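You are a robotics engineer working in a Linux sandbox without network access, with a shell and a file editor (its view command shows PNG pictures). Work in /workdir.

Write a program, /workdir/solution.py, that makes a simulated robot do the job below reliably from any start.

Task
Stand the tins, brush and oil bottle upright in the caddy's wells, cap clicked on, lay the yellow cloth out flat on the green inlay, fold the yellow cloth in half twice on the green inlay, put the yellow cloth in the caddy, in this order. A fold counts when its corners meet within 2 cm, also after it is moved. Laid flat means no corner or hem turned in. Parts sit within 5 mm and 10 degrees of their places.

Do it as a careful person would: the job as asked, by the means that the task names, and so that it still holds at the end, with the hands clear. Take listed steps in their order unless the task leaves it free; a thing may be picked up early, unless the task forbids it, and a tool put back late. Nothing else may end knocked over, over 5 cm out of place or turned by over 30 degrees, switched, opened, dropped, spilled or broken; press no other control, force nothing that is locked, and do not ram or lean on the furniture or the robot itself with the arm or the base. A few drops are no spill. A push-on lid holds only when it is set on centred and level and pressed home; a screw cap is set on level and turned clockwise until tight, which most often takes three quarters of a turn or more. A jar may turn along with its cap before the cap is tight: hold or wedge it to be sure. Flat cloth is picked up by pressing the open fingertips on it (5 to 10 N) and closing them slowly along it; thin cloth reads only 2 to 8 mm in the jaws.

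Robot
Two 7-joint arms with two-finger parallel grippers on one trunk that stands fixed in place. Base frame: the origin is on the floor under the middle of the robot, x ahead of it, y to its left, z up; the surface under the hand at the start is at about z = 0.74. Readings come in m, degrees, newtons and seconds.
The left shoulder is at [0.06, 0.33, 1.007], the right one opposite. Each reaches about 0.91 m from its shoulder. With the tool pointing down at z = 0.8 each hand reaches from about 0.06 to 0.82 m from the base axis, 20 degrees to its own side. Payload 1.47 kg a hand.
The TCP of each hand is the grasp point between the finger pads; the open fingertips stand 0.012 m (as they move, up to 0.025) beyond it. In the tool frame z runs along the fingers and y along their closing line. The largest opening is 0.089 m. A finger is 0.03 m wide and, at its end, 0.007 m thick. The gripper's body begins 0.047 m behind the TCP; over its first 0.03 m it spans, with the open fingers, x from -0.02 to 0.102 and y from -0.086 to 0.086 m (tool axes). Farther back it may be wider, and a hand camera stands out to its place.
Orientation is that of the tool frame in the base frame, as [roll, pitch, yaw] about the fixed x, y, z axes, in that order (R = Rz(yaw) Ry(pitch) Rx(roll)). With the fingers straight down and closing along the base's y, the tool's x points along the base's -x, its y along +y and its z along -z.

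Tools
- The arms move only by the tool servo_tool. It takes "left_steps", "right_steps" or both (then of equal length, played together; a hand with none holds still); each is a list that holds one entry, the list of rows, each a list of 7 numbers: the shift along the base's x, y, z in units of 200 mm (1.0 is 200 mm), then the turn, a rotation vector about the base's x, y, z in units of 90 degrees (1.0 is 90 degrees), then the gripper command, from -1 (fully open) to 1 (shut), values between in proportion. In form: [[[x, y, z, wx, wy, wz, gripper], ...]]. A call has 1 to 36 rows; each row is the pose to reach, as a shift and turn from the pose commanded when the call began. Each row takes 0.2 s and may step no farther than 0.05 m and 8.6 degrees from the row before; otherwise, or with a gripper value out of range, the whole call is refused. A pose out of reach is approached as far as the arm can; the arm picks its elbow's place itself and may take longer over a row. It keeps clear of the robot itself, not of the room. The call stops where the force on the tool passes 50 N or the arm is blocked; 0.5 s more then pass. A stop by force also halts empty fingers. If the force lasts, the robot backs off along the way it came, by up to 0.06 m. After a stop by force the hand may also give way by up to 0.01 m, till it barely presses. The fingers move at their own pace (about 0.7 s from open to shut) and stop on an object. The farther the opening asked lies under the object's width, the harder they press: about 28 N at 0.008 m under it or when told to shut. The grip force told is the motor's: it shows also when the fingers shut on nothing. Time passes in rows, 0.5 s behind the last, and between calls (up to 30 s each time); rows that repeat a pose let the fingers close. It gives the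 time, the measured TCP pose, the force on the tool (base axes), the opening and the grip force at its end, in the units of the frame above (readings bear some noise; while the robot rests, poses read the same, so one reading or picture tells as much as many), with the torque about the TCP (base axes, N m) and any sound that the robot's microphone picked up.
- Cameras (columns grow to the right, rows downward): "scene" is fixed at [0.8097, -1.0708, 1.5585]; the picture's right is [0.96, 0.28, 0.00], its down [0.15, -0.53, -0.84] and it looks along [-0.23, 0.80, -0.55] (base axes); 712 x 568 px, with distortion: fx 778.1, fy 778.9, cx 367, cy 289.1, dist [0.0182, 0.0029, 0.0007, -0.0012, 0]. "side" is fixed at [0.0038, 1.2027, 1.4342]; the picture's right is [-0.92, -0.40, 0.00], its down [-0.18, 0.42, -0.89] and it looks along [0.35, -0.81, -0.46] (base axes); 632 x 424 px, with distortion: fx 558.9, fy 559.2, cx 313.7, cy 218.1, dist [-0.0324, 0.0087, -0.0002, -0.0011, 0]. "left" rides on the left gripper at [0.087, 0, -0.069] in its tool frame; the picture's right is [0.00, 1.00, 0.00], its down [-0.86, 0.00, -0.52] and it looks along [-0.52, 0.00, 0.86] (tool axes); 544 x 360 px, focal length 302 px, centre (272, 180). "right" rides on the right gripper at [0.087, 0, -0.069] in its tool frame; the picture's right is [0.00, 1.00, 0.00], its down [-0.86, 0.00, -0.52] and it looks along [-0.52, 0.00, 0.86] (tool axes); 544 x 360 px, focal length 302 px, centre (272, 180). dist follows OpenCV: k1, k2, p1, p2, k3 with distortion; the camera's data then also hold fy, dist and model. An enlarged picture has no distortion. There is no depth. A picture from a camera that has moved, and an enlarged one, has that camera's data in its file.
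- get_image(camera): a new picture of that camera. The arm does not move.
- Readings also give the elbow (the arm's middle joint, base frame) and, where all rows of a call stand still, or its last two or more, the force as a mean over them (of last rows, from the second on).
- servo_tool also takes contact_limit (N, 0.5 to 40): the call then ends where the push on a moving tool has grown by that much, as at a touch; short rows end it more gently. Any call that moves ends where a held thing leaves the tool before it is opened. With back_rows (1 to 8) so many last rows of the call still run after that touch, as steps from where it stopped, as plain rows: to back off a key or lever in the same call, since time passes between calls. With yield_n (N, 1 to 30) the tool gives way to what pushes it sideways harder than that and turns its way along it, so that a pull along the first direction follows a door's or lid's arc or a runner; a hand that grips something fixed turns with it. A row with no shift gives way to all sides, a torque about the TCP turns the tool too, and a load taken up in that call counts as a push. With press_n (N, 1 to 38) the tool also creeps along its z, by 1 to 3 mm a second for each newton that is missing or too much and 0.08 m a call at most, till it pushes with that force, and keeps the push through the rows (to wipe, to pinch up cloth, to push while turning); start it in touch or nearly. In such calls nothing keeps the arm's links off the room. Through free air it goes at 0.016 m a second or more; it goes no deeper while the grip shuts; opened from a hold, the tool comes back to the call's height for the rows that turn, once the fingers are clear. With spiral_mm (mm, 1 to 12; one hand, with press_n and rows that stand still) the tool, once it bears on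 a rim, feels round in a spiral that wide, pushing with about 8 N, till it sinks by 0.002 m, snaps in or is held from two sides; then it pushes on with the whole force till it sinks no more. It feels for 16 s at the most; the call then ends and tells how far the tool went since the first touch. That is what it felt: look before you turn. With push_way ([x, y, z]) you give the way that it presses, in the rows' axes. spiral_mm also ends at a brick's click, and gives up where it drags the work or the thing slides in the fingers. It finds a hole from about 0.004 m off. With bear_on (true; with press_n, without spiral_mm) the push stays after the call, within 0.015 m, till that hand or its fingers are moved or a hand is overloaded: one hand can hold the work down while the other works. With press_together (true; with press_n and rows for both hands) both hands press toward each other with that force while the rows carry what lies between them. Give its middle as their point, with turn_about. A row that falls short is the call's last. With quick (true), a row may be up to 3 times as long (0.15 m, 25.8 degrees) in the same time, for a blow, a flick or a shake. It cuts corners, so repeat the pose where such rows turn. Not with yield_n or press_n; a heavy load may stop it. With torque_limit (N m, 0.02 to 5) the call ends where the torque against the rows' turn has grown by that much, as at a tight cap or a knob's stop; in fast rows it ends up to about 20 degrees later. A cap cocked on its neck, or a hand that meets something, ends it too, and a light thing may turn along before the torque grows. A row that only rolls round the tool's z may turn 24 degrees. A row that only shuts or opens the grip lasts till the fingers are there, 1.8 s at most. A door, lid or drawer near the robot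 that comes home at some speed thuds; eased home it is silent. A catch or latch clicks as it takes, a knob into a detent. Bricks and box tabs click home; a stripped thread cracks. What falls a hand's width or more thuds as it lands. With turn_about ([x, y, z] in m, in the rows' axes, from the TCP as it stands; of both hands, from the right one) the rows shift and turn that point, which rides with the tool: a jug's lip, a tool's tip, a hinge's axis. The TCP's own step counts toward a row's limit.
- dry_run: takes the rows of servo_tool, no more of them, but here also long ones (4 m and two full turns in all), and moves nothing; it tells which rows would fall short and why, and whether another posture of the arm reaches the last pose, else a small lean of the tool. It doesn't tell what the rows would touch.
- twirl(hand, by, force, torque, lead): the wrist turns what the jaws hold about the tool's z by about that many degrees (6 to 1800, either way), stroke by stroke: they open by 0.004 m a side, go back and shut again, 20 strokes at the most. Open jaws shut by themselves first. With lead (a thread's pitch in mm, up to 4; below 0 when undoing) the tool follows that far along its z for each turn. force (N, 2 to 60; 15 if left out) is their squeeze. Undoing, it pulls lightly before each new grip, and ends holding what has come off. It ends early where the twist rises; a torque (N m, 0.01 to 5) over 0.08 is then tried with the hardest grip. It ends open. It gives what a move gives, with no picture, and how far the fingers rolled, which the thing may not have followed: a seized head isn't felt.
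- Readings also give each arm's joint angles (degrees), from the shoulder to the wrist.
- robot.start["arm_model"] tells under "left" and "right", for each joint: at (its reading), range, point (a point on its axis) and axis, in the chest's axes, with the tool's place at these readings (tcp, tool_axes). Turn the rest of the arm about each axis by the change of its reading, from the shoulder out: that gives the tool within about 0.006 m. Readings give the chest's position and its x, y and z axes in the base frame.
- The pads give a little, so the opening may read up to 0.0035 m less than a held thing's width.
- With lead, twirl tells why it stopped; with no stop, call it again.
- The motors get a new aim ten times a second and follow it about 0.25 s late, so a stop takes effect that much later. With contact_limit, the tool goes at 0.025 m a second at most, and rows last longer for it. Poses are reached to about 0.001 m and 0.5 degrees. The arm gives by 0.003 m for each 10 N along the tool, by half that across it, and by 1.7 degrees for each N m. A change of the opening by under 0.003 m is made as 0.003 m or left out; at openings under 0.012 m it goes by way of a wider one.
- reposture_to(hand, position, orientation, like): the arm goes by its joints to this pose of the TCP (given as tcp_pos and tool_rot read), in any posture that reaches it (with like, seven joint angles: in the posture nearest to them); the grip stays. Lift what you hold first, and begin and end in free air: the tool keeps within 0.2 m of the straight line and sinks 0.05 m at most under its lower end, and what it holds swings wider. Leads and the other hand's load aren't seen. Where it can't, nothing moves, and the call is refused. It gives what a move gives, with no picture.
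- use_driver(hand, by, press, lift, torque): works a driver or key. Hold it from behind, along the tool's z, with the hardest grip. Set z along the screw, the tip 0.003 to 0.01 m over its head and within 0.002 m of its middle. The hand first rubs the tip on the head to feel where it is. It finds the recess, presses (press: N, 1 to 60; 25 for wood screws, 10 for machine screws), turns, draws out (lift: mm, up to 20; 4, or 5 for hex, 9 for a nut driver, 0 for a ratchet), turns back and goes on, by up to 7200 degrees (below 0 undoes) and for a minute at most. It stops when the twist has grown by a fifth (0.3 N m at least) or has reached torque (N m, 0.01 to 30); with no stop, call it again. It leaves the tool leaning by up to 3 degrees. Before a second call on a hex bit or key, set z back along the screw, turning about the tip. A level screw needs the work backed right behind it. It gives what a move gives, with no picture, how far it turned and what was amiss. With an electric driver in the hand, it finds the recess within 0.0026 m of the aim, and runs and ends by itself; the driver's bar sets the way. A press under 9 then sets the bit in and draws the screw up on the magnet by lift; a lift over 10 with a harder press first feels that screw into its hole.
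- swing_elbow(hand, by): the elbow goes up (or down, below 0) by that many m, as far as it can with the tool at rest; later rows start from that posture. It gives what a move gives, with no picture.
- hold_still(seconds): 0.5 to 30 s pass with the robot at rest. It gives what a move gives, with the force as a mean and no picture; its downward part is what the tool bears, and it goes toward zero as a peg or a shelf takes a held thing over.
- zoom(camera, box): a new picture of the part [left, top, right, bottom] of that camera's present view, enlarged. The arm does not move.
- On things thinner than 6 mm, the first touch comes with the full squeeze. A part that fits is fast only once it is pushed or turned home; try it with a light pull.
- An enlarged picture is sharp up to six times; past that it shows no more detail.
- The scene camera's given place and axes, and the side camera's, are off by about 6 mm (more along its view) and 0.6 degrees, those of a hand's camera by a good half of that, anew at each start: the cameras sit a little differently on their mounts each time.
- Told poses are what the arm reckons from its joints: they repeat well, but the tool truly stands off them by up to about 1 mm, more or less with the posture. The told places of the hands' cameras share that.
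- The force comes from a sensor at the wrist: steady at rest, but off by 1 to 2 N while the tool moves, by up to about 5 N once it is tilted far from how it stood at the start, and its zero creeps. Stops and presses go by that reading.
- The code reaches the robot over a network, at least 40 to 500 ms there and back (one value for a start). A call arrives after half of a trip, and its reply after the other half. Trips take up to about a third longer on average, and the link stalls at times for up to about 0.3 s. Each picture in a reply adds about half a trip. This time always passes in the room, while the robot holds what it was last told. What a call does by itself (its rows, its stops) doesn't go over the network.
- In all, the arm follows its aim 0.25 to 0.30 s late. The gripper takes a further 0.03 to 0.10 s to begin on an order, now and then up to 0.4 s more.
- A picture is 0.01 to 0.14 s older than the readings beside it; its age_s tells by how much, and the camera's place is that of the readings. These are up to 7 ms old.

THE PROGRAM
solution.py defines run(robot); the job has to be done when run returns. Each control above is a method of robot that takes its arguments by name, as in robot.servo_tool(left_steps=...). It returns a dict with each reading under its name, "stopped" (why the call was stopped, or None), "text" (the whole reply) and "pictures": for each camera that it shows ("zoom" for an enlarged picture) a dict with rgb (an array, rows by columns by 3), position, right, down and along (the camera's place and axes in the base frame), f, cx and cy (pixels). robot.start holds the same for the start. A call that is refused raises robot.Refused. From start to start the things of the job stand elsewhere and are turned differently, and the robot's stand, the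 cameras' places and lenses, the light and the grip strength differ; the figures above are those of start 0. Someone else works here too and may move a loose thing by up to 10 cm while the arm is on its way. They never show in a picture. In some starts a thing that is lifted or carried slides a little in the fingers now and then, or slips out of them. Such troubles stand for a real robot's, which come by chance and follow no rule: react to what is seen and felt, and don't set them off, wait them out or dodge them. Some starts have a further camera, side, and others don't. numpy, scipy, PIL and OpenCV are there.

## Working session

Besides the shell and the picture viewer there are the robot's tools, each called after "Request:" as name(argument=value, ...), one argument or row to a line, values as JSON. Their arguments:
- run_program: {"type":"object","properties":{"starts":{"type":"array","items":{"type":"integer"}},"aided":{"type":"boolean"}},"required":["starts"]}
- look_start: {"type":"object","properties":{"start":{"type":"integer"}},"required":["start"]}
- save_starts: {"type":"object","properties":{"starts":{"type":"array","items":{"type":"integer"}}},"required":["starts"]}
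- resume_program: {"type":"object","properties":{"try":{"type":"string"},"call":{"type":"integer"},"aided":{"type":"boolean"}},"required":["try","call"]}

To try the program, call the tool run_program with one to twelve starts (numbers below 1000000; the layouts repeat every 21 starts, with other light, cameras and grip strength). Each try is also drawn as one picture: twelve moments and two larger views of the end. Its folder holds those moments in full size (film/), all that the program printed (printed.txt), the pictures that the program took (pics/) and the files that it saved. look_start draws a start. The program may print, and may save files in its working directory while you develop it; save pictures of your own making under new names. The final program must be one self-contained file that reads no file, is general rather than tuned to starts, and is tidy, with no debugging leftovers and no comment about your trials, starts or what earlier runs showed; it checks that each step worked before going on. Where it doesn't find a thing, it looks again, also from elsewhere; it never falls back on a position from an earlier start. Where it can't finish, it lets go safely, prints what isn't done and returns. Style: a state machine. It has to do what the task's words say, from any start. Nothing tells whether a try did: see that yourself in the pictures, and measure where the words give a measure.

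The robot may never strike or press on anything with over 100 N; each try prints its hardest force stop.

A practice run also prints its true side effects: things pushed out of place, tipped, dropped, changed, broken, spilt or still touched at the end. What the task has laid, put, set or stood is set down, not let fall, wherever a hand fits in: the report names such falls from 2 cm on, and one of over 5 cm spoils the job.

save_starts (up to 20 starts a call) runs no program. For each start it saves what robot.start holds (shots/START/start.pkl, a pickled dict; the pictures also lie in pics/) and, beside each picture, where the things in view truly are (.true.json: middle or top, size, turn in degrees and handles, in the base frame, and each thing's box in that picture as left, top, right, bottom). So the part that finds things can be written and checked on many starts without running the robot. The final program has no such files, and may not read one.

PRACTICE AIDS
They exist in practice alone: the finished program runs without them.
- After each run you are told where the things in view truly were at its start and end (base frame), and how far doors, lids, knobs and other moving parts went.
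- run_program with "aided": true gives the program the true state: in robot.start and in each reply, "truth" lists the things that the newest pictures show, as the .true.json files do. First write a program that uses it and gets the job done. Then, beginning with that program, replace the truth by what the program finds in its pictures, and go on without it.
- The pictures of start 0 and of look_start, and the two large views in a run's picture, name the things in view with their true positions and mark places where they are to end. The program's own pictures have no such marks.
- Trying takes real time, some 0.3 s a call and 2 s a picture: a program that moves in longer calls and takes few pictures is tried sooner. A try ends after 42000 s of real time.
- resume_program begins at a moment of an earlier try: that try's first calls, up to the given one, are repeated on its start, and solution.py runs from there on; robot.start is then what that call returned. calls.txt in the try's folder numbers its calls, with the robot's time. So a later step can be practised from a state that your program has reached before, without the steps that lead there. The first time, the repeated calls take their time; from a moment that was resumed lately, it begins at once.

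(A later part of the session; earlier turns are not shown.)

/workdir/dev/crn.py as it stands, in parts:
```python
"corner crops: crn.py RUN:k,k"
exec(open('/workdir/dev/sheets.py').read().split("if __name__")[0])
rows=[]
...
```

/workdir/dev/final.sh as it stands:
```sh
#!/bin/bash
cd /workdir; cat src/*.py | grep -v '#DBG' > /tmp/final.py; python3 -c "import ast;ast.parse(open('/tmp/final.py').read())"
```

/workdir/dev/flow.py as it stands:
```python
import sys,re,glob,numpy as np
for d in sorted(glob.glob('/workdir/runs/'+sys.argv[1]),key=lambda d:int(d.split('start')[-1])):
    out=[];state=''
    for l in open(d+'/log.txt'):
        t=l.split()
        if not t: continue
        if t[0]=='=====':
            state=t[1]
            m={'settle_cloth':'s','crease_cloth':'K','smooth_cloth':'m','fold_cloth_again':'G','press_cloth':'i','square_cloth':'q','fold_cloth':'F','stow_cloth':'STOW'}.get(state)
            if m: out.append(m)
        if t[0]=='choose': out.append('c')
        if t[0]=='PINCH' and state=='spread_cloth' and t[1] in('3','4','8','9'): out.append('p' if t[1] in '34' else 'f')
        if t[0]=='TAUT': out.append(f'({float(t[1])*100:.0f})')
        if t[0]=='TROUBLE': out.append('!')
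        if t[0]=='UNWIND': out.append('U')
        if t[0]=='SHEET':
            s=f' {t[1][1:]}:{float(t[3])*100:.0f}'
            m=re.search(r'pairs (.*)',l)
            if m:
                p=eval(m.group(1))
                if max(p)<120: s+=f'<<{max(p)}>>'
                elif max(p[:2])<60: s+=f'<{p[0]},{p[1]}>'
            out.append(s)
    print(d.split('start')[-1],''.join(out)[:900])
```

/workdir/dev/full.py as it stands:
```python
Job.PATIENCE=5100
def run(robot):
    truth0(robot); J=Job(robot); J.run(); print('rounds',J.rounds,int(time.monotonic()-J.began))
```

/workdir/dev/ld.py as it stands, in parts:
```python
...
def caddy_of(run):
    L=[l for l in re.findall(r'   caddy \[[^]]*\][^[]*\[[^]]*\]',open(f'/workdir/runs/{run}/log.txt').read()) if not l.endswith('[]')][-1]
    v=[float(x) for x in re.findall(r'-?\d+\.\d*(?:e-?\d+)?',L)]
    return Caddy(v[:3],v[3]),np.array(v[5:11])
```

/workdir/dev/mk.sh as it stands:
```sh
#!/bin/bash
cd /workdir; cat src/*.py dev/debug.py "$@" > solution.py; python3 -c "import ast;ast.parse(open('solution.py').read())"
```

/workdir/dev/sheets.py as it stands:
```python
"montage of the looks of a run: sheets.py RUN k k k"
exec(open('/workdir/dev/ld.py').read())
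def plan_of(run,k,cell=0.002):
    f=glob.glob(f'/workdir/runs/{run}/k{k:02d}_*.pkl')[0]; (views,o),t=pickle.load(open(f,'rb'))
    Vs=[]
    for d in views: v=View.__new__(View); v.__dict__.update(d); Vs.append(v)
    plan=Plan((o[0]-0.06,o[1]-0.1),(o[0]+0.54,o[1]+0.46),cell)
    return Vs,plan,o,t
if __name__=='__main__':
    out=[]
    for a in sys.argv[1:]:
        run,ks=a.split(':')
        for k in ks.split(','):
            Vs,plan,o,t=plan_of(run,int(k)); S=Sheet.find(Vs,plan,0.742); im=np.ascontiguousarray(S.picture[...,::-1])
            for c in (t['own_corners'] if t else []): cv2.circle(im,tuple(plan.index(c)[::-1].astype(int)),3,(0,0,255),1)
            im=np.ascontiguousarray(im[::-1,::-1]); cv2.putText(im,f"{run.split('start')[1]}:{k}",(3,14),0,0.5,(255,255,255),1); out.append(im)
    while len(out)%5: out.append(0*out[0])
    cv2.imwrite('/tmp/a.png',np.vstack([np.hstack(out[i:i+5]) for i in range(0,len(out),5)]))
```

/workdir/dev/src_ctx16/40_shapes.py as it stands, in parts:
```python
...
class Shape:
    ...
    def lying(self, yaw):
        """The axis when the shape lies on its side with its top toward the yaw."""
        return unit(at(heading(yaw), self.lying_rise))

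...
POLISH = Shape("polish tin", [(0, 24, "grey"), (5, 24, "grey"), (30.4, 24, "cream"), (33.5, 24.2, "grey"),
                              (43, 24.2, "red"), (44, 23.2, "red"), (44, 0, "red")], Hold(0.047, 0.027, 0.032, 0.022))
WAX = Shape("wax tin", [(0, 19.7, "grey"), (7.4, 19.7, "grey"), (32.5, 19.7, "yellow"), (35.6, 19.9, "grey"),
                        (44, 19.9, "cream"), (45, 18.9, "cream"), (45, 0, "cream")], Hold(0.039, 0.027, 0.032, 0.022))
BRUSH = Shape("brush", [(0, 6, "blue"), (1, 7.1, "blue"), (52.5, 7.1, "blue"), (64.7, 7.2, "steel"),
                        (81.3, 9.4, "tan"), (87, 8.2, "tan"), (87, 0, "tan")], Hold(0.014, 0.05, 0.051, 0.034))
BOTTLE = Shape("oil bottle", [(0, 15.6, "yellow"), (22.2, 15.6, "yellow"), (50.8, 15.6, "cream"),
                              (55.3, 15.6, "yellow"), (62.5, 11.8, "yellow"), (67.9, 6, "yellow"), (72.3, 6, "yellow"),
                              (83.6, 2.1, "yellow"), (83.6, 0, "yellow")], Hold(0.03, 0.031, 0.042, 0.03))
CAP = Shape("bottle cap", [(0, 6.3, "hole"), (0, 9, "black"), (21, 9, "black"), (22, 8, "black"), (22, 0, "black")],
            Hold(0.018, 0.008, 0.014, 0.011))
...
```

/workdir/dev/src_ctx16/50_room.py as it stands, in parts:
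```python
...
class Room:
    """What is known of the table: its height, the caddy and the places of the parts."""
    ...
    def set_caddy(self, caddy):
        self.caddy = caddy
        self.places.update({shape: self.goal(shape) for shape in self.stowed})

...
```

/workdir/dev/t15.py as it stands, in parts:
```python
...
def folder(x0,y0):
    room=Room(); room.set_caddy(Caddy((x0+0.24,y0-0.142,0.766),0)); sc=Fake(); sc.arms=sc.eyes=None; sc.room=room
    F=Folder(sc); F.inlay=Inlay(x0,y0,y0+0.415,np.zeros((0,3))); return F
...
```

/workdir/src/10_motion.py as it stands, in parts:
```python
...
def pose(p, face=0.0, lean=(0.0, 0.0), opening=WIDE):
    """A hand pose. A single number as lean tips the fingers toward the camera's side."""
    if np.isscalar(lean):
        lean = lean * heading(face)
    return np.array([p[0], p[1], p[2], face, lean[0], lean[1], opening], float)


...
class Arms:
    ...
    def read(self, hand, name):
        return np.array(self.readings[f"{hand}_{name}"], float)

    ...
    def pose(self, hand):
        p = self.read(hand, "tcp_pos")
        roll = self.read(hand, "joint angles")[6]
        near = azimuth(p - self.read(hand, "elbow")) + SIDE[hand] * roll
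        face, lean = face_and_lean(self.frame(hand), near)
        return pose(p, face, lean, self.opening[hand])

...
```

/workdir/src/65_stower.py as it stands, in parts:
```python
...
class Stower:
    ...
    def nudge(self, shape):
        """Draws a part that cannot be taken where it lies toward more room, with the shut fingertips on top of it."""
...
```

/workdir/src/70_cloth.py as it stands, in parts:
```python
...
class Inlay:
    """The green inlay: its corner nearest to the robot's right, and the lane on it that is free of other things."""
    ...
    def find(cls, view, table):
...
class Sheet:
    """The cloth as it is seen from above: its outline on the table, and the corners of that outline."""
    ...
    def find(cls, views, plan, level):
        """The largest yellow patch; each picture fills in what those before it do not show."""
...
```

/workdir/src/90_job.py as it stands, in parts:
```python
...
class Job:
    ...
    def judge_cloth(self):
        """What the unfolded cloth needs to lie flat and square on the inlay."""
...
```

```bash
cd /workdir && sed -i 's/PATIENCE=5100/PATIENCE=4000/' dev/full.py && cat > /tmp/t1.py <<'E'
exec(open('/workdir/dev/sheets.py').read().split("if __name__")[0])
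logtruth=lambda *a:None
from unittest.mock import MagicMock
c,_=caddy_of('105_start49'); room=Room(); room.table=c.top[2]-c.HEIGHT; room.stowed=[POLISH,WAX,BRUSH,BOTTLE]; room.set_caddy(c)
room.places[CAP]=(np.array([0.651,-0.368,room.table+0.005+0.009]),CAP.lying(47))
sc=MagicMock(); sc.room=room; sc.arms.pose=lambda h:pose((0.6,-0.3,0.8)); S=Stower(sc); log=print
print(S.plan(CAP)); S.nudge(CAP); log=lambda *a:None
for dy in (0.005,0.01,0.015,0.02):
    room.places[CAP]=(np.array([0.651,-0.368+dy,room.table+0.005+0.009]),CAP.lying(47)); print(dy,S.plan(CAP))
for run,ks in (('105_start50',range(9,18)),('105_start55',range(11,18))):
    J=Job.__new__(Job); J.folder=MagicMock(); J.tries=collections.Counter(); J.setbacks=collections.Counter(); J.was_flat=False
    for k in ks:
        Vs,plan,o,t=plan_of(run,k,0.001); J.sheet=Sheet.find(Vs,plan,0.742); J.folder.inlay=Inlay(o[0],o[1],o[1]+0.425,[])
        out=[]
        for cr in ({'near':False,'far':False},{'near':False,'far':True}):
            J.folder.creased=cr; out.append(J.judge_cloth().__name__)
        print(run,k,out,J.was_flat)
E
python3 /tmp/t1.py; dev/mk.sh dev/full.py; dev/final.sh
```

```text
False
   NUDGE 45 [ 0.651 -0.368  0.787  0.     0.     0.     0.   ]
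0.005 False
0.01 True
0.015 False
0.02 True
105_start50 9 ['settle_cloth', 'settle_cloth'] False
105_start50 10 ['settle_cloth', 'settle_cloth'] False
105_start50 11 ['crease_cloth', 'crease_cloth'] False
105_start50 12 ['crease_cloth', 'square_cloth'] True
105_start50 13 ['spread_cloth', 'spread_cloth'] True
105_start50 14 ['crease_cloth', 'fold_cloth'] True
105_start50 15 ['crease_cloth', 'fold_cloth'] True
105_start50 16 ['crease_cloth', 'square_cloth'] True
105_start50 17 ['crease_cloth', 'fold_cloth'] True
105_start55 11 ['crease_cloth', 'square_cloth'] True
105_start55 12 ['crease_cloth', 'square_cloth'] True
105_start55 13 ['crease_cloth', 'crease_cloth'] True
105_start55 14 ['crease_cloth', 'square_cloth'] True
105_start55 15 ['spread_cloth', 'spread_cloth'] True
105_start55 16 ['crease_cloth', 'square_cloth'] True
105_start55 17 ['crease_cloth', 'square_cloth'] True
```

```bash
cd /workdir; ls; wc -l solution.py; grep -n "PATIENCE" solution.py; ls runs | tail -5
```

```text
dev
pics
runs
shots
solution.py
src
start0
2606 solution.py
2314:    PATIENCE = 38000
2470:        if time.monotonic() - self.began > self.PATIENCE:
2604:Job.PATIENCE=4000
105_start56
106_start48
106_start51
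106_start52
106_start56
```

Request:
run_program(
  starts=[57,58,59,60,61,62,63,64,65,66,67,68],
  aided=false,
)

```text
start 57: the program ran to its end; ended at 1204 s after 655 calls; force stops 0; side effects: none; picture: runs/107_start57/film.png
truly, at the start (base frame, m): polish tin middle [0.492, -0.148, 0.762], turned 144.0 degrees; wax tin middle [0.476, -0.256, 0.762], turned 124.0 degrees; oil bottle middle [0.539, -0.287, 0.782], turned -90.0 degrees; dusting brush middle [0.614, -0.024, 0.748], turned -13.0 degrees; black bottle cap middle [0.487, -0.362, 0.749], turned -146.0 degrees; yellow cloth middle [0.659, 0.06, 0.761], its own corners [[0.604, 0.106, 0.741], [0.542, 0.06, 0.757], [0.719, -0.008, 0.741], [0.669, 0.098, 0.773]], 19% lying open; green inlay top [0.738, 0.277, 0.74], turned -90.0 degrees; caddy top [0.698, -0.188, 0.745], turned -90.0 degrees; caddy middle [0.698, -0.22, 0.753], turned -90.0 degrees; blue t-shirt middle [0.645, 0.432, 0.762], its own corners (two of the hem, then the upper outer ends) [[0.594, 0.409, 0.743], [0.649, 0.438, 0.742], [0.677, 0.37, 0.741], [0.601, 0.547, 0.741]], the middle of its top edge [0.69, 0.467, 0.742], 22% lying open
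truly, at the end (base frame, m): polish tin middle [0.61, -0.321, 0.767], turned 143.0 degrees; wax tin middle [0.679, -0.32, 0.767], turned 123.0 degrees; oil bottle middle [0.741, -0.321, 0.787], turned -91.0 degrees; dusting brush middle [0.797, -0.323, 0.789], turned 59.0 degrees; black bottle cap middle [0.741, -0.321, 0.822], turned -106.0 degrees; yellow cloth middle [0.686, 0.075, 0.749], its own corners [[0.639, 0.27, 0.743], [0.705, 0.135, 0.743], [0.581, -0.078, 0.743], [0.575, 0.039, 0.747]], 46% lying open; green inlay top [0.738, 0.277, 0.74], turned -90.0 degrees; caddy top [0.701, -0.192, 0.745], turned -91.0 degrees; blue t-shirt middle [0.645, 0.432, 0.762], its own corners (two of the hem, then the upper outer ends) [[0.594, 0.409, 0.743], [0.649, 0.438, 0.742], [0.678, 0.37, 0.741], [0.601, 0.547, 0.741]], the middle of its top edge [0.69, 0.467, 0.742], 22% lying open
Setback: the right hand did not arrive (out of reach)
Setback: the left hand did not arrive (out of reach)
Not done: the cloth is not folded and in the caddy.
rounds 13 4070

start 58: the program ran to its end; ended at 498 s after 292 calls; force stops 0; side effects: none; picture: runs/107_start58/film.png
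truly, at the start (base frame, m): polish tin middle [0.455, -0.178, 0.762], turned 98.0 degrees; wax tin middle [0.471, -0.38, 0.762], turned -143.0 degrees; oil bottle middle [0.408, -0.391, 0.782], turned -76.0 degrees; dusting brush middle [0.482, -0.035, 0.748], turned 11.0 degrees; black bottle cap middle [0.459, -0.271, 0.749], turned -179.0 degrees; yellow cloth middle [0.668, -0.013, 0.76], its own corners [[0.607, 0.038, 0.741], [0.554, -0.004, 0.759], [0.79, -0.078, 0.744], [0.691, 0.086, 0.741]], 23% lying open; green inlay top [0.688, 0.227, 0.74], turned -90.0 degrees; caddy top [0.648, -0.238, 0.745], turned -90.0 degrees; caddy middle [0.648, -0.271, 0.753], turned -90.0 degrees
truly, at the end (base frame, m): polish tin middle [0.558, -0.368, 0.767], turned 98.0 degrees; wax tin middle [0.629, -0.368, 0.767], turned -143.0 degrees; oil bottle middle [0.408, -0.391, 0.782], turned -76.0 degrees; dusting brush middle [0.745, -0.368, 0.789], turned 60.0 degrees; black bottle cap middle [0.459, -0.271, 0.749], turned -179.0 degrees; yellow cloth middle [0.668, -0.013, 0.76], its own corners [[0.607, 0.038, 0.741], [0.554, -0.004, 0.759], [0.79, -0.078, 0.744], [0.691, 0.086, 0.741]], 23% lying open; green inlay top [0.688, 0.227, 0.74], turned -90.0 degrees; caddy top [0.648, -0.238, 0.745], turned -90.0 degrees; blue t-shirt middle [0.595, 0.382, 0.762], its own corners (two of the hem, then the upper outer ends) [[0.544, 0.359, 0.743], [0.599, 0.388, 0.742], [0.627, 0.32, 0.741], [0.551, 0.497, 0.741]], the middle of its top edge [0.64, 0.417, 0.742], 22% lying open; caddy middle [0.648, -0.271, 0.753], turned -90.0 degrees
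Setback: the oil bottle was not found
Setback: the oil bottle was not found
Setback: the oil bottle was not found
Setback: the oil bottle was not found
Setback: the oil bottle was not found
Setback: the oil bottle was not found
Setback: the oil bottle was not found
Setback: the oil bottle was not found
Setback: the oil bottle was not found
Setback: the oil bottle was not found
Setback: the oil bottle was not found
Setback: the oil bottle was not found
Setback: the oil bottle was not found
Setback: the oil bottle was not found
Setback: the oil bottle was not found
Not done: the oil bottle is not in its place; the bottle cap is not in its place; the cloth is not folded and in the caddy.
rounds 0 436

start 59: the program ran to its end; ended at 1129 s after 572 calls; force stops 0; side effects: none; picture: runs/107_start59/film.png
truly, at the start (base frame, m): polish tin middle [0.314, -0.196, 0.762], turned -76.0 degrees; wax tin middle [0.348, -0.378, 0.762], turned 149.0 degrees; oil bottle middle [0.384, -0.199, 0.782], turned -31.0 degrees; dusting brush middle [0.4, -0.062, 0.748], turned 27.0 degrees; black bottle cap middle [0.346, -0.3, 0.749], turned -89.0 degrees; yellow cloth middle [0.591, 0.007, 0.76], its own corners [[0.52, 0.066, 0.741], [0.479, -0.008, 0.75], [0.676, -0.08, 0.741], [0.565, 0.068, 0.779]], 19% lying open; green inlay top [0.588, 0.227, 0.74], turned -90.0 degrees; caddy top [0.548, -0.238, 0.745], turned -90.0 degrees; blue t-shirt middle [0.495, 0.382, 0.762], its own corners (two of the hem, then the upper outer ends) [[0.444, 0.359, 0.743], [0.499, 0.388, 0.742], [0.527, 0.32, 0.741], [0.451, 0.497, 0.741]], the middle of its top edge [0.54, 0.417, 0.742], 22% lying open; caddy middle [0.548, -0.27, 0.753], turned -90.0 degrees
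truly, at the end (base frame, m): polish tin middle [0.458, -0.367, 0.767], turned -76.0 degrees; wax tin middle [0.528, -0.368, 0.767], turned 149.0 degrees; oil bottle middle [0.591, -0.368, 0.787], turned -31.0 degrees; dusting brush middle [0.646, -0.368, 0.789], turned 74.0 degrees; black bottle cap middle [0.591, -0.368, 0.822], turned -120.0 degrees; yellow cloth middle [0.546, 0.077, 0.744], its own corners [[0.459, 0.299, 0.741], [0.343, 0.042, 0.741], [0.693, -0.073, 0.741], [0.485, 0.069, 0.741]], 65% lying open; green inlay top [0.588, 0.227, 0.74], turned -90.0 degrees; caddy top [0.548, -0.238, 0.745], turned -90.0 degrees; blue t-shirt middle [0.495, 0.382, 0.762], its own corners (two of the hem, then the upper outer ends) [[0.445, 0.358, 0.743], [0.499, 0.388, 0.742], [0.53, 0.32, 0.741], [0.451, 0.497, 0.741]], the middle of its top edge [0.54, 0.418, 0.742], 22% lying open; caddy middle [0.548, -0.27, 0.753], turned -90.0 degrees
Setback: the cloth has slipped out
Not done: the cloth is not folded and in the caddy.
rounds 10 4215

start 60: the program ran to its end; ended at 1168 s after 625 calls; force stops 0; side effects: none; picture: runs/107_start60/film.png
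truly, at the start (base frame, m): polish tin middle [0.44, -0.228, 0.762], turned -87.0 degrees; wax tin middle [0.463, -0.407, 0.762], turned -96.0 degrees; oil bottle middle [0.428, -0.479, 0.782], turned 169.0 degrees; dusting brush middle [0.481, -0.057, 0.748], turned -28.0 degrees; black bottle cap middle [0.484, -0.295, 0.749], turned -21.0 degrees; yellow cloth middle [0.683, -0.006, 0.76], its own corners [[0.64, 0.046, 0.741], [0.573, 0.026, 0.759], [0.718, -0.126, 0.741], [0.782, 0.07, 0.742]], 24% lying open; green inlay top [0.688, 0.177, 0.74], turned -90.0 degrees; caddy top [0.648, -0.288, 0.745], turned -90.0 degrees; caddy middle [0.648, -0.32, 0.753], turned -90.0 degrees
truly, at the end (base frame, m): polish tin middle [0.559, -0.417, 0.767], turned -87.0 degrees; wax tin middle [0.629, -0.416, 0.767], turned -97.0 degrees; oil bottle middle [0.692, -0.417, 0.787], turned 169.0 degrees; dusting brush middle [0.746, -0.418, 0.789], turned -74.0 degrees; black bottle cap middle [0.692, -0.417, 0.822], turned 131.0 degrees; yellow cloth middle [0.658, -0.006, 0.745], its own corners [[0.56, -0.134, 0.752], [0.459, 0.01, 0.759], [0.78, 0.202, 0.758], [0.614, 0.002, 0.742]], 59% lying open; green inlay top [0.688, 0.177, 0.74], turned -90.0 degrees; caddy top [0.648, -0.287, 0.745], turned -90.0 degrees; blue t-shirt middle [0.595, 0.332, 0.762], its own corners (two of the hem, then the upper outer ends) [[0.544, 0.309, 0.743], [0.599, 0.338, 0.742], [0.627, 0.27, 0.741], [0.551, 0.447, 0.741]], the middle of its top edge [0.64, 0.367, 0.742], 22% lying open; caddy middle [0.648, -0.32, 0.753], turned -90.0 degrees
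Not done: the cloth is not folded and in the caddy.
rounds 12 4228

start 61: the program ran to its end; ended at 1417 s after 708 calls; force stops 0; side effects: none; picture: runs/107_start61/film.png
truly, at the start (base frame, m): polish tin middle [0.464, -0.136, 0.762], turned 93.0 degrees; wax tin middle [0.46, -0.286, 0.762], turned -29.0 degrees; oil bottle middle [0.473, -0.216, 0.782], turned 96.0 degrees; dusting brush middle [0.461, -0.002, 0.748], turned -1.0 degrees; black bottle cap middle [0.403, -0.15, 0.749], turned -163.0 degrees; yellow cloth middle [0.662, 0.104, 0.763], its own corners [[0.605, 0.138, 0.741], [0.547, 0.096, 0.749], [0.746, 0.033, 0.743], [0.708, 0.202, 0.744]], 19% lying open; green inlay top [0.688, 0.327, 0.74], turned -90.0 degrees; caddy top [0.648, -0.138, 0.745], turned -90.0 degrees; caddy middle [0.648, -0.17, 0.753], turned -90.0 degrees; blue t-shirt middle [0.594, 0.482, 0.762], its own corners (two of the hem, then the upper outer ends) [[0.544, 0.459, 0.743], [0.599, 0.488, 0.742], [0.627, 0.42, 0.741], [0.551, 0.597, 0.741]], the middle of its top edge [0.64, 0.517, 0.742], 22% lying open
truly, at the end (base frame, m): polish tin middle [0.559, -0.267, 0.767], turned 97.0 degrees; wax tin middle [0.629, -0.267, 0.767], turned -29.0 degrees; oil bottle middle [0.692, -0.267, 0.787], turned 96.0 degrees; dusting brush middle [0.747, -0.267, 0.789], turned -60.0 degrees; black bottle cap middle [0.692, -0.267, 0.822], turned -81.0 degrees; yellow cloth middle [0.686, 0.202, 0.749], its own corners [[0.741, 0.332, 0.752], [0.598, 0.159, 0.752], [0.581, 0.185, 0.741], [0.708, 0.273, 0.748]], 25% lying open; green inlay top [0.688, 0.327, 0.74], turned -90.0 degrees; caddy top [0.648, -0.138, 0.745], turned -90.0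 degrees; blue t-shirt middle [0.594, 0.482, 0.762], its own corners (two of the hem, then the upper outer ends) [[0.544, 0.459, 0.743], [0.599, 0.488, 0.742], [0.627, 0.42, 0.741], [0.551, 0.597, 0.741]], the middle of its top edge [0.64, 0.517, 0.742], 22% lying open
Setback: the polish tin has moved
Not done: the cloth is not folded and in the caddy.
rounds 12 4304

start 62: the program ran to its end; ended at 1123 s after 544 calls; force stops 0; side effects: none; picture: runs/107_start62/film.png
truly, at the start (base frame, m): polish tin middle [0.336, -0.2, 0.762], turned 108.0 degrees; wax tin middle [0.317, -0.286, 0.762], turned -179.0 degrees; oil bottle middle [0.387, -0.314, 0.782], turned -77.0 degrees; dusting brush middle [0.469, -0.08, 0.748], turned -9.0 degrees; black bottle cap middle [0.307, -0.386, 0.749], turned 92.0 degrees; yellow cloth middle [0.635, 0.002, 0.758], its own corners [[0.563, 0.061, 0.741], [0.508, 0.003, 0.755], [0.723, -0.069, 0.744], [0.689, 0.071, 0.752]], 27% lying open; green inlay top [0.588, 0.227, 0.74], turned -90.0 degrees; caddy top [0.548, -0.238, 0.745], turned -90.0 degrees; caddy middle [0.548, -0.27, 0.753], turned -90.0 degrees; blue t-shirt middle [0.495, 0.382, 0.762], its own corners (two of the hem, then the upper outer ends) [[0.444, 0.359, 0.743], [0.499, 0.388, 0.742], [0.527, 0.32, 0.741], [0.451, 0.497, 0.741]], the middle of its top edge [0.54, 0.417, 0.742], 22% lying open
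truly, at the end (base frame, m): polish tin middle [0.462, -0.365, 0.767], turned 105.0 degrees; wax tin middle [0.53, -0.368, 0.767], turned -180.0 degrees; oil bottle middle [0.592, -0.371, 0.787], turned -78.0 degrees; dusting brush middle [0.648, -0.373, 0.789], turned -90.0 degrees; black bottle cap middle [0.592, -0.371, 0.822], turned 78.0 degrees; yellow cloth middle [0.554, -0.24, 0.749], its own corners [[0.65, -0.165, 0.749], [0.65, -0.174, 0.75], [0.643, -0.154, 0.749], [0.643, -0.156, 0.747]], 26% lying open; green inlay top [0.588, 0.227, 0.74], turned -90.0 degrees; caddy top [0.556, -0.239, 0.745], turned -93.0 degrees; blue t-shirt middle [0.495, 0.382, 0.762], its own corners (two of the hem, then the upper outer ends) [[0.444, 0.359, 0.743], [0.499, 0.388, 0.742], [0.527, 0.32, 0.741], [0.451, 0.497, 0.741]], the middle of its top edge [0.54, 0.417, 0.742], 22% lying open; caddy middle [0.555, -0.271, 0.753], turned -93.0 degrees
Setback: the polish tin has moved
Setback: the brush does not go home
The job is done.
rounds 6 3217

start 63: the program ran to its end; ended at 1167 s after 550 calls; force stops 0; side effects: none; picture: runs/107_start63/film.png
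truly, at the start (base frame, m): polish tin middle [0.441, -0.191, 0.762], turned -89.0 degrees; wax tin middle [0.433, -0.266, 0.762], turned 114.0 degrees; oil bottle middle [0.434, -0.341, 0.782], turned -84.0 degrees; dusting brush middle [0.481, -0.003, 0.748], turned 17.0 degrees; black bottle cap middle [0.492, -0.379, 0.749], turned 100.0 degrees; yellow cloth middle [0.631, 0.088, 0.763], its own corners [[0.568, 0.133, 0.741], [0.521, 0.071, 0.753], [0.729, 0.063, 0.744], [0.645, 0.188, 0.741]], 21% lying open; green inlay top [0.688, 0.227, 0.74], turned -90.0 degrees; caddy top [0.648, -0.238, 0.745], turned -90.0 degrees; caddy middle [0.648, -0.27, 0.753], turned -90.0 degrees; blue t-shirt middle [0.595, 0.382, 0.762], its own corners (two of the hem, then the upper outer ends) [[0.544, 0.359, 0.743], [0.599, 0.388, 0.742], [0.627, 0.32, 0.741], [0.551, 0.497, 0.741]], the middle of its top edge [0.64, 0.417, 0.742], 22% lying open
truly, at the end (base frame, m): polish tin middle [0.561, -0.368, 0.767], turned -89.0 degrees; wax tin middle [0.628, -0.368, 0.767], turned 113.0 degrees; oil bottle middle [0.692, -0.368, 0.787], turned -84.0 degrees; dusting brush middle [0.747, -0.368, 0.789], turned 60.0 degrees; black bottle cap middle [0.692, -0.368, 0.822], turned 118.0 degrees; yellow cloth middle [0.616, 0.086, 0.745], its own corners [[0.547, -0.137, 0.753], [0.584, -0.047, 0.741], [0.694, 0.287, 0.741], [0.522, 0.253, 0.745]], 59% lying open; green inlay top [0.688, 0.227, 0.74], turned -90.0 degrees; caddy top [0.648, -0.238, 0.745], turned -90.0 degrees; blue t-shirt middle [0.595, 0.382, 0.762], its own corners (two of the hem, then the upper outer ends) [[0.544, 0.359, 0.743], [0.599, 0.388, 0.742], [0.627, 0.32, 0.741], [0.551, 0.497, 0.741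]], the middle of its top edge [0.64, 0.417, 0.742], 22% lying open; caddy middle [0.648, -0.27, 0.753], turned -90.0 degrees
Setback: the right hand did not arrive (stopped in row 15 (right hand): the held thing left the tool; the commanded pose is now the measured one)
Not done: the cloth is not folded and in the caddy.
rounds 9 4223

start 64: the program ran to its end; ended at 1196 s after 580 calls; force stops 0; side effects: none; picture: runs/107_start64/film.png
truly, at the start (base frame, m): polish tin middle [0.452, -0.123, 0.762], turned -169.0 degrees; wax tin middle [0.474, -0.237, 0.762], turned -139.0 degrees; oil bottle middle [0.457, -0.323, 0.782], turned -27.0 degrees; dusting brush middle [0.471, 0.048, 0.748], turned 33.0 degrees; black bottle cap middle [0.405, -0.233, 0.749], turned 4.0 degrees; yellow cloth middle [0.657, 0.104, 0.759], its own corners [[0.609, 0.146, 0.741], [0.543, 0.116, 0.759], [0.728, 0.013, 0.743], [0.719, 0.21, 0.745]], 24% lying open; green inlay top [0.688, 0.327, 0.74], turned -90.0 degrees; caddy top [0.648, -0.138, 0.745], turned -90.0 degrees; caddy middle [0.648, -0.17, 0.753], turned -90.0 degrees; blue t-shirt middle [0.594, 0.482, 0.762], its own corners (two of the hem, then the upper outer ends) [[0.544, 0.459, 0.743], [0.599, 0.488, 0.742], [0.627, 0.42, 0.741], [0.551, 0.597, 0.741]], the middle of its top edge [0.64, 0.517, 0.742], 22% lying open
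truly, at the end (base frame, m): polish tin middle [0.56, -0.268, 0.767], turned -169.0 degrees; wax tin middle [0.63, -0.267, 0.767], turned -139.0 degrees; oil bottle middle [0.691, -0.267, 0.787], turned -36.0 degrees; dusting brush middle [0.748, -0.269, 0.789], turned 136.0 degrees; black bottle cap middle [0.691, -0.267, 0.822], turned 90.0 degrees; yellow cloth middle [0.613, 0.184, 0.742], its own corners [[0.478, -0.017, 0.752], [0.765, -0.007, 0.741], [0.748, 0.367, 0.743], [0.474, 0.336, 0.741]], 85% lying open; green inlay top [0.688, 0.327, 0.74], turned -90.0 degrees; caddy top [0.649, -0.138, 0.745], turned -90.0 degrees; blue t-shirt middle [0.594, 0.482, 0.762], its own corners (two of the hem, then the upper outer ends) [[0.544, 0.459, 0.743], [0.599, 0.488, 0.742], [0.627, 0.42, 0.741], [0.551, 0.597, 0.741]], the middle of its top edge [0.64, 0.517, 0.742], 22% lying open
Setback: the right hand did not arrive (stopped in row 8 (right hand): the held thing left the tool; the commanded pose is now the measured one)
Not done: the cloth is not folded and in the caddy.
rounds 9 4069

start 65: the program ran to its end; ended at 1194 s after 627 calls; force stops 0; side effects: none; picture: runs/107_start65/film.png
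truly, at the start (base frame, m): polish tin middle [0.512, -0.211, 0.762], turned -117.0 degrees; wax tin middle [0.519, -0.338, 0.762], turned 34.0 degrees; oil bottle middle [0.472, -0.4, 0.782], turned -4.0 degrees; dusting brush middle [0.526, -0.093, 0.748], turned -3.0 degrees; black bottle cap middle [0.539, -0.406, 0.749], turned -21.0 degrees; yellow cloth middle [0.761, 0.034, 0.759], its own corners [[0.702, 0.039, 0.741], [0.666, -0.016, 0.762], [0.866, -0.01, 0.742], [0.744, 0.146, 0.744]], 21% lying open; green inlay top [0.738, 0.227, 0.74], turned -90.0 degrees; caddy top [0.698, -0.238, 0.745], turned -90.0 degrees; caddy middle [0.698, -0.27, 0.753], turned -90.0 degrees; blue t-shirt middle [0.645, 0.382, 0.762], its own corners (two of the hem, then the upper outer ends) [[0.594, 0.359, 0.743], [0.649, 0.388, 0.742], [0.677, 0.32, 0.741], [0.601, 0.497, 0.741]], the middle of its top edge [0.69, 0.417, 0.742], 22% lying open
truly, at the end (base frame, m): polish tin middle [0.609, -0.367, 0.767], turned -117.0 degrees; wax tin middle [0.679, -0.367, 0.767], turned 35.0 degrees; oil bottle middle [0.741, -0.367, 0.787], turned -3.0 degrees; dusting brush middle [0.796, -0.367, 0.789], turned -61.0 degrees; black bottle cap middle [0.741, -0.367, 0.822], turned -135.0 degrees; yellow cloth middle [0.662, -0.003, 0.747], its own corners [[0.708, -0.106, 0.756], [0.563, -0.134, 0.765], [0.539, -0.074, 0.743], [0.694, -0.021, 0.751]], 35% lying open; green inlay top [0.738, 0.227, 0.74], turned -90.0 degrees; caddy top [0.698, -0.238, 0.745], turned -90.0 degrees; blue t-shirt middle [0.645, 0.382, 0.762], its own corners (two of the hem, then the upper outer ends) [[0.594, 0.359, 0.743], [0.649, 0.388, 0.742], [0.678, 0.32, 0.741], [0.601, 0.497,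 0.741]], the middle of its top edge [0.69, 0.417, 0.742], 22% lying open
Setback: no way was found to carry the oil bottle
Not done: the cloth is not folded and in the caddy.
rounds 10 4248

start 66: the program ran to its end; ended at 962 s after 467 calls; force stops 0; side effects: none; picture: runs/107_start66/film.png
truly, at the start (base frame, m): polish tin middle [0.477, -0.29, 0.762], turned -89.0 degrees; wax tin middle [0.442, -0.466, 0.762], turned 124.0 degrees; oil bottle middle [0.481, -0.375, 0.782], turned -159.0 degrees; dusting brush middle [0.534, -0.073, 0.748], turned 31.0 degrees; black bottle cap middle [0.413, -0.381, 0.749], turned 166.0 degrees; yellow cloth middle [0.641, 0.004, 0.762], its own corners [[0.575, 0.069, 0.741], [0.52, -0.007, 0.753], [0.699, -0.084, 0.741], [0.67, 0.06, 0.751]], 22% lying open; green inlay top [0.688, 0.177, 0.74], turned -90.0 degrees; caddy top [0.648, -0.288, 0.745], turned -90.0 degrees; caddy middle [0.648, -0.321, 0.753], turned -90.0 degrees; blue t-shirt middle [0.595, 0.332, 0.762], its own corners (two of the hem, then the upper outer ends) [[0.544, 0.309, 0.743], [0.599, 0.338, 0.742], [0.627, 0.27, 0.741], [0.551, 0.447, 0.741]], the middle of its top edge [0.64, 0.367, 0.742], 22% lying open
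truly, at the end (base frame, m): polish tin middle [0.559, -0.417, 0.767], turned -89.0 degrees; wax tin middle [0.629, -0.419, 0.767], turned 125.0 degrees; oil bottle middle [0.691, -0.419, 0.787], turned -160.0 degrees; dusting brush middle [0.746, -0.419, 0.789], turned 60.0 degrees; black bottle cap middle [0.691, -0.419, 0.822], turned -93.0 degrees; yellow cloth middle [0.645, -0.287, 0.749], its own corners [[0.545, -0.213, 0.748], [0.548, -0.213, 0.747], [0.542, -0.224, 0.748], [0.544, -0.228, 0.76]], 26% lying open; green inlay top [0.688, 0.177, 0.74], turned -90.0 degrees; caddy top [0.648, -0.288, 0.745], turned -90.0 degrees; blue t-shirt middle [0.595, 0.332, 0.762], its own corners (two of the hem, then the upper outer ends) [[0.544, 0.309, 0.743], [0.599, 0.338, 0.742], [0.627, 0.27, 0.741], [0.551, 0.447, 0.741]], the middle of its top edge [0.64, 0.367, 0.742], 22% lying open; caddy middle [0.648, -0.321, 0.753], turned -90.0 degrees
The job is done.
rounds 6 3248

start 67: the program ran to its end; ended at 1008 s after 491 calls; force stops 0; side effects: none; picture: runs/107_start67/film.png
truly, at the start (base frame, m): polish tin middle [0.455, -0.124, 0.762], turned -156.0 degrees; wax tin middle [0.447, -0.205, 0.762], turned 150.0 degrees; oil bottle middle [0.472, -0.319, 0.782], turned -13.0 degrees; dusting brush middle [0.471, 0.047, 0.748], turned -21.0 degrees; black bottle cap middle [0.472, -0.363, 0.749], turned 174.0 degrees; yellow cloth middle [0.668, 0.17, 0.758], its own corners [[0.614, 0.219, 0.741], [0.578, 0.132, 0.756], [0.824, 0.133, 0.747], [0.692, 0.303, 0.741]], 27% lying open; green inlay top [0.688, 0.277, 0.74], turned -90.0 degrees; caddy top [0.648, -0.188, 0.745], turned -90.0 degrees; caddy middle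 [0.648, -0.22, 0.753], turned -90.0 degrees; blue t-shirt middle [0.595, 0.432, 0.762], its own corners (two of the hem, then the upper outer ends) [[0.544, 0.409, 0.743], [0.599, 0.438, 0.742], [0.627, 0.37, 0.741], [0.551, 0.547, 0.741]], the middle of its top edge [0.64, 0.467, 0.742], 22% lying open
truly, at the end (base frame, m): polish tin middle [0.559, -0.319, 0.767], turned -156.0 degrees; wax tin middle [0.629, -0.318, 0.767], turned 150.0 degrees; oil bottle middle [0.692, -0.317, 0.787], turned -13.0 degrees; dusting brush middle [0.747, -0.317, 0.789], turned -60.0 degrees; black bottle cap middle [0.692, -0.317, 0.822], turned -94.0 degrees; yellow cloth middle [0.645, -0.188, 0.749], its own corners [[0.74, -0.108, 0.747], [0.737, -0.118, 0.752], [0.732, -0.106, 0.756], [0.732, -0.106, 0.749]], 26% lying open; green inlay top [0.688, 0.277, 0.74], turned -90.0 degrees; caddy top [0.648, -0.188, 0.745], turned -90.0 degrees; blue t-shirt middle [0.595, 0.432, 0.762], its own corners (two of the hem, then the upper outer ends) [[0.544, 0.409, 0.743], [0.599, 0.438, 0.742], [0.627, 0.37, 0.741], [0.551, 0.547, 0.741]], the middle of its top edge [0.64, 0.467, 0.742], 22% lying open
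The job is done.
rounds 5 3099

start 68: the program ran to its end; ended at 908 s after 500 calls; force stops 0; side effects: none; picture: runs/107_start68/film.png
truly, at the start (base frame, m): polish tin middle [0.492, -0.244, 0.762], turned -87.0 degrees; wax tin middle [0.459, -0.33, 0.762], turned -12.0 degrees; oil bottle middle [0.525, -0.349, 0.782], turned 143.0 degrees; dusting brush middle [0.5, -0.144, 0.748], turned 35.0 degrees; black bottle cap middle [0.504, -0.458, 0.749], turned 160.0 degrees; yellow cloth middle [0.699, 0.022, 0.756], its own corners [[0.645, 0.07, 0.741], [0.58, 0.041, 0.757], [0.754, -0.099, 0.743], [0.743, 0.064, 0.742]], 23% lying open; green inlay top [0.738, 0.177, 0.74], turned -90.0 degrees; caddy top [0.698, -0.288, 0.745], turned -90.0 degrees; blue t-shirt middle [0.645, 0.332, 0.762], its own corners (two of the hem, then the upper outer ends) [[0.594, 0.309, 0.743], [0.649, 0.338, 0.742], [0.677, 0.27, 0.741], [0.601, 0.447, 0.741]], the middle of its top edge [0.69, 0.367, 0.742], 22% lying open
truly, at the end (base frame, m): polish tin middle [0.611, -0.417, 0.767], turned -87.0 degrees; wax tin middle [0.68, -0.418, 0.767], turned -12.0 degrees; oil bottle middle [0.742, -0.418, 0.787], turned 142.0 degrees; dusting brush middle [0.797, -0.417, 0.789], turned 46.0 degrees; black bottle cap middle [0.742, -0.418, 0.822], turned -134.0 degrees; yellow cloth middle [0.695, -0.29, 0.749], its own corners [[0.595, -0.222, 0.749], [0.595, -0.223, 0.748], [0.589, -0.231, 0.746], [0.593, -0.222, 0.751]], 26% lying open; green inlay top [0.738, 0.177, 0.74], turned -90.0 degrees; caddy top [0.698, -0.288, 0.745], turned -90.0 degrees; blue t-shirt middle [0.645, 0.332, 0.762], its own corners (two of the hem, then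 the upper outer ends) [[0.594, 0.309, 0.743], [0.649, 0.338, 0.742], [0.677, 0.27, 0.741], [0.601, 0.447, 0.741]], the middle of its top edge [0.69, 0.367, 0.742], 22% lying open
The job is done.
rounds 6 2983
```

```bash
cd /workdir; python3 dev/flow.py '107*' 2>&1 | cut -c1-400 | head -120
```

```text
57 UU 0:17c! 1:23 2:35c(38)! 3:45c(37) 4:69s 5:71c(48) 6:50 7:49c(48) 8:44 9:47c(22)U 10:61s 11:64c(14) 12:61s 13:73c(15) 14:71s 15:72c(20) 16:65s 17:69 18:46
58 UUU!U!U!U!U!U!U!U!U!U!U!U!U!U!U!
59 UU 0:19c(29) 1:42c(28)UU 2:47c(27) 3:100K 4:99c(27) 5:101q 6:102F 7:51G 10:28s 11:28c(18) 12:33c(26) 13:33c 14:33! 15:33c(32)U 16:63c 17:65
60 UUU 0:23c(23) 1:69c(39) 2:92c(27) 3:100K 4:99c(26) 5:99q 6:100F 7:51G 10:28U 11:35c(26) 12:52 13:38c(25) 14:74c(26) 15:76c(27) 16:77 17:35c(34)U 18:60
61 UU!UUU 0:17c(32)U 1:74c(28) 2:98K 3:94c(26) 4:98c(27) 5:98K 6:95c(39) 7:85c(25)UU 8:84c(33) 9:74c(33) 10:87c(27) 11:97KU 12:96c(26) 13:96K 14:94c(26) 15:98q 16:99F 17:50GU 20:26 21:25
62 !!UUU 0:25 1:34c(40) 2:46c(22)UU 3:73c(39) 4:90c(28) 5:97K 6:96c(27) 7:100q 8:101F 9:51G 12:26i 13:26STOW 14:26
63 UUU 0:19c(40) 1:46c(48) 2:46c(25) 3:91c(27) 4:100K 5:99c(27) 6:100F 7:51G 10:28!U 11:22 12:27c(36) 13:58c(34) 14:59
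64 UU!UUU 0:23c(33) 1:69c(33) 2:82c(28) 3:81c(27)UU 4:100KU 5:98c(26) 6:99F 7:52G 10:26U 11:25c(28) 12:42c(24) 13:77c(38) 14:85
65 UU!UU 0:20c 1:23 2:35c(35)U 3:76c(26) 4:99K 5:94c(27) 6:97K 7:95c(27) 8:94c(27) 9:99q 10:100F 11:51GU 14:27 15:29c(19) 16:35c(19) 17:35
66 UU 0:20c(26)U 1:36c(33) 2:43c(32) 3:47c(37) 4:86c(27) 5:99K 6:96c(27) 7:100q 8:101FU 9:51G 12:26i 13:26STOW 14:26
67 UUUU 0:26 1:30 2:32c(40) 3:82c(26) 4:100K 5:99c(26) 6:100F 7:51G 10:26i 11:26STOW 12:26
68 UUU 0:23 1:30c(33) 2:70c(27) 3:100K 4:96c(27)U 5:94c(27)U 6:101c(27) 7:101F 8:51G 11:26i 12:26STOW 13:26
```

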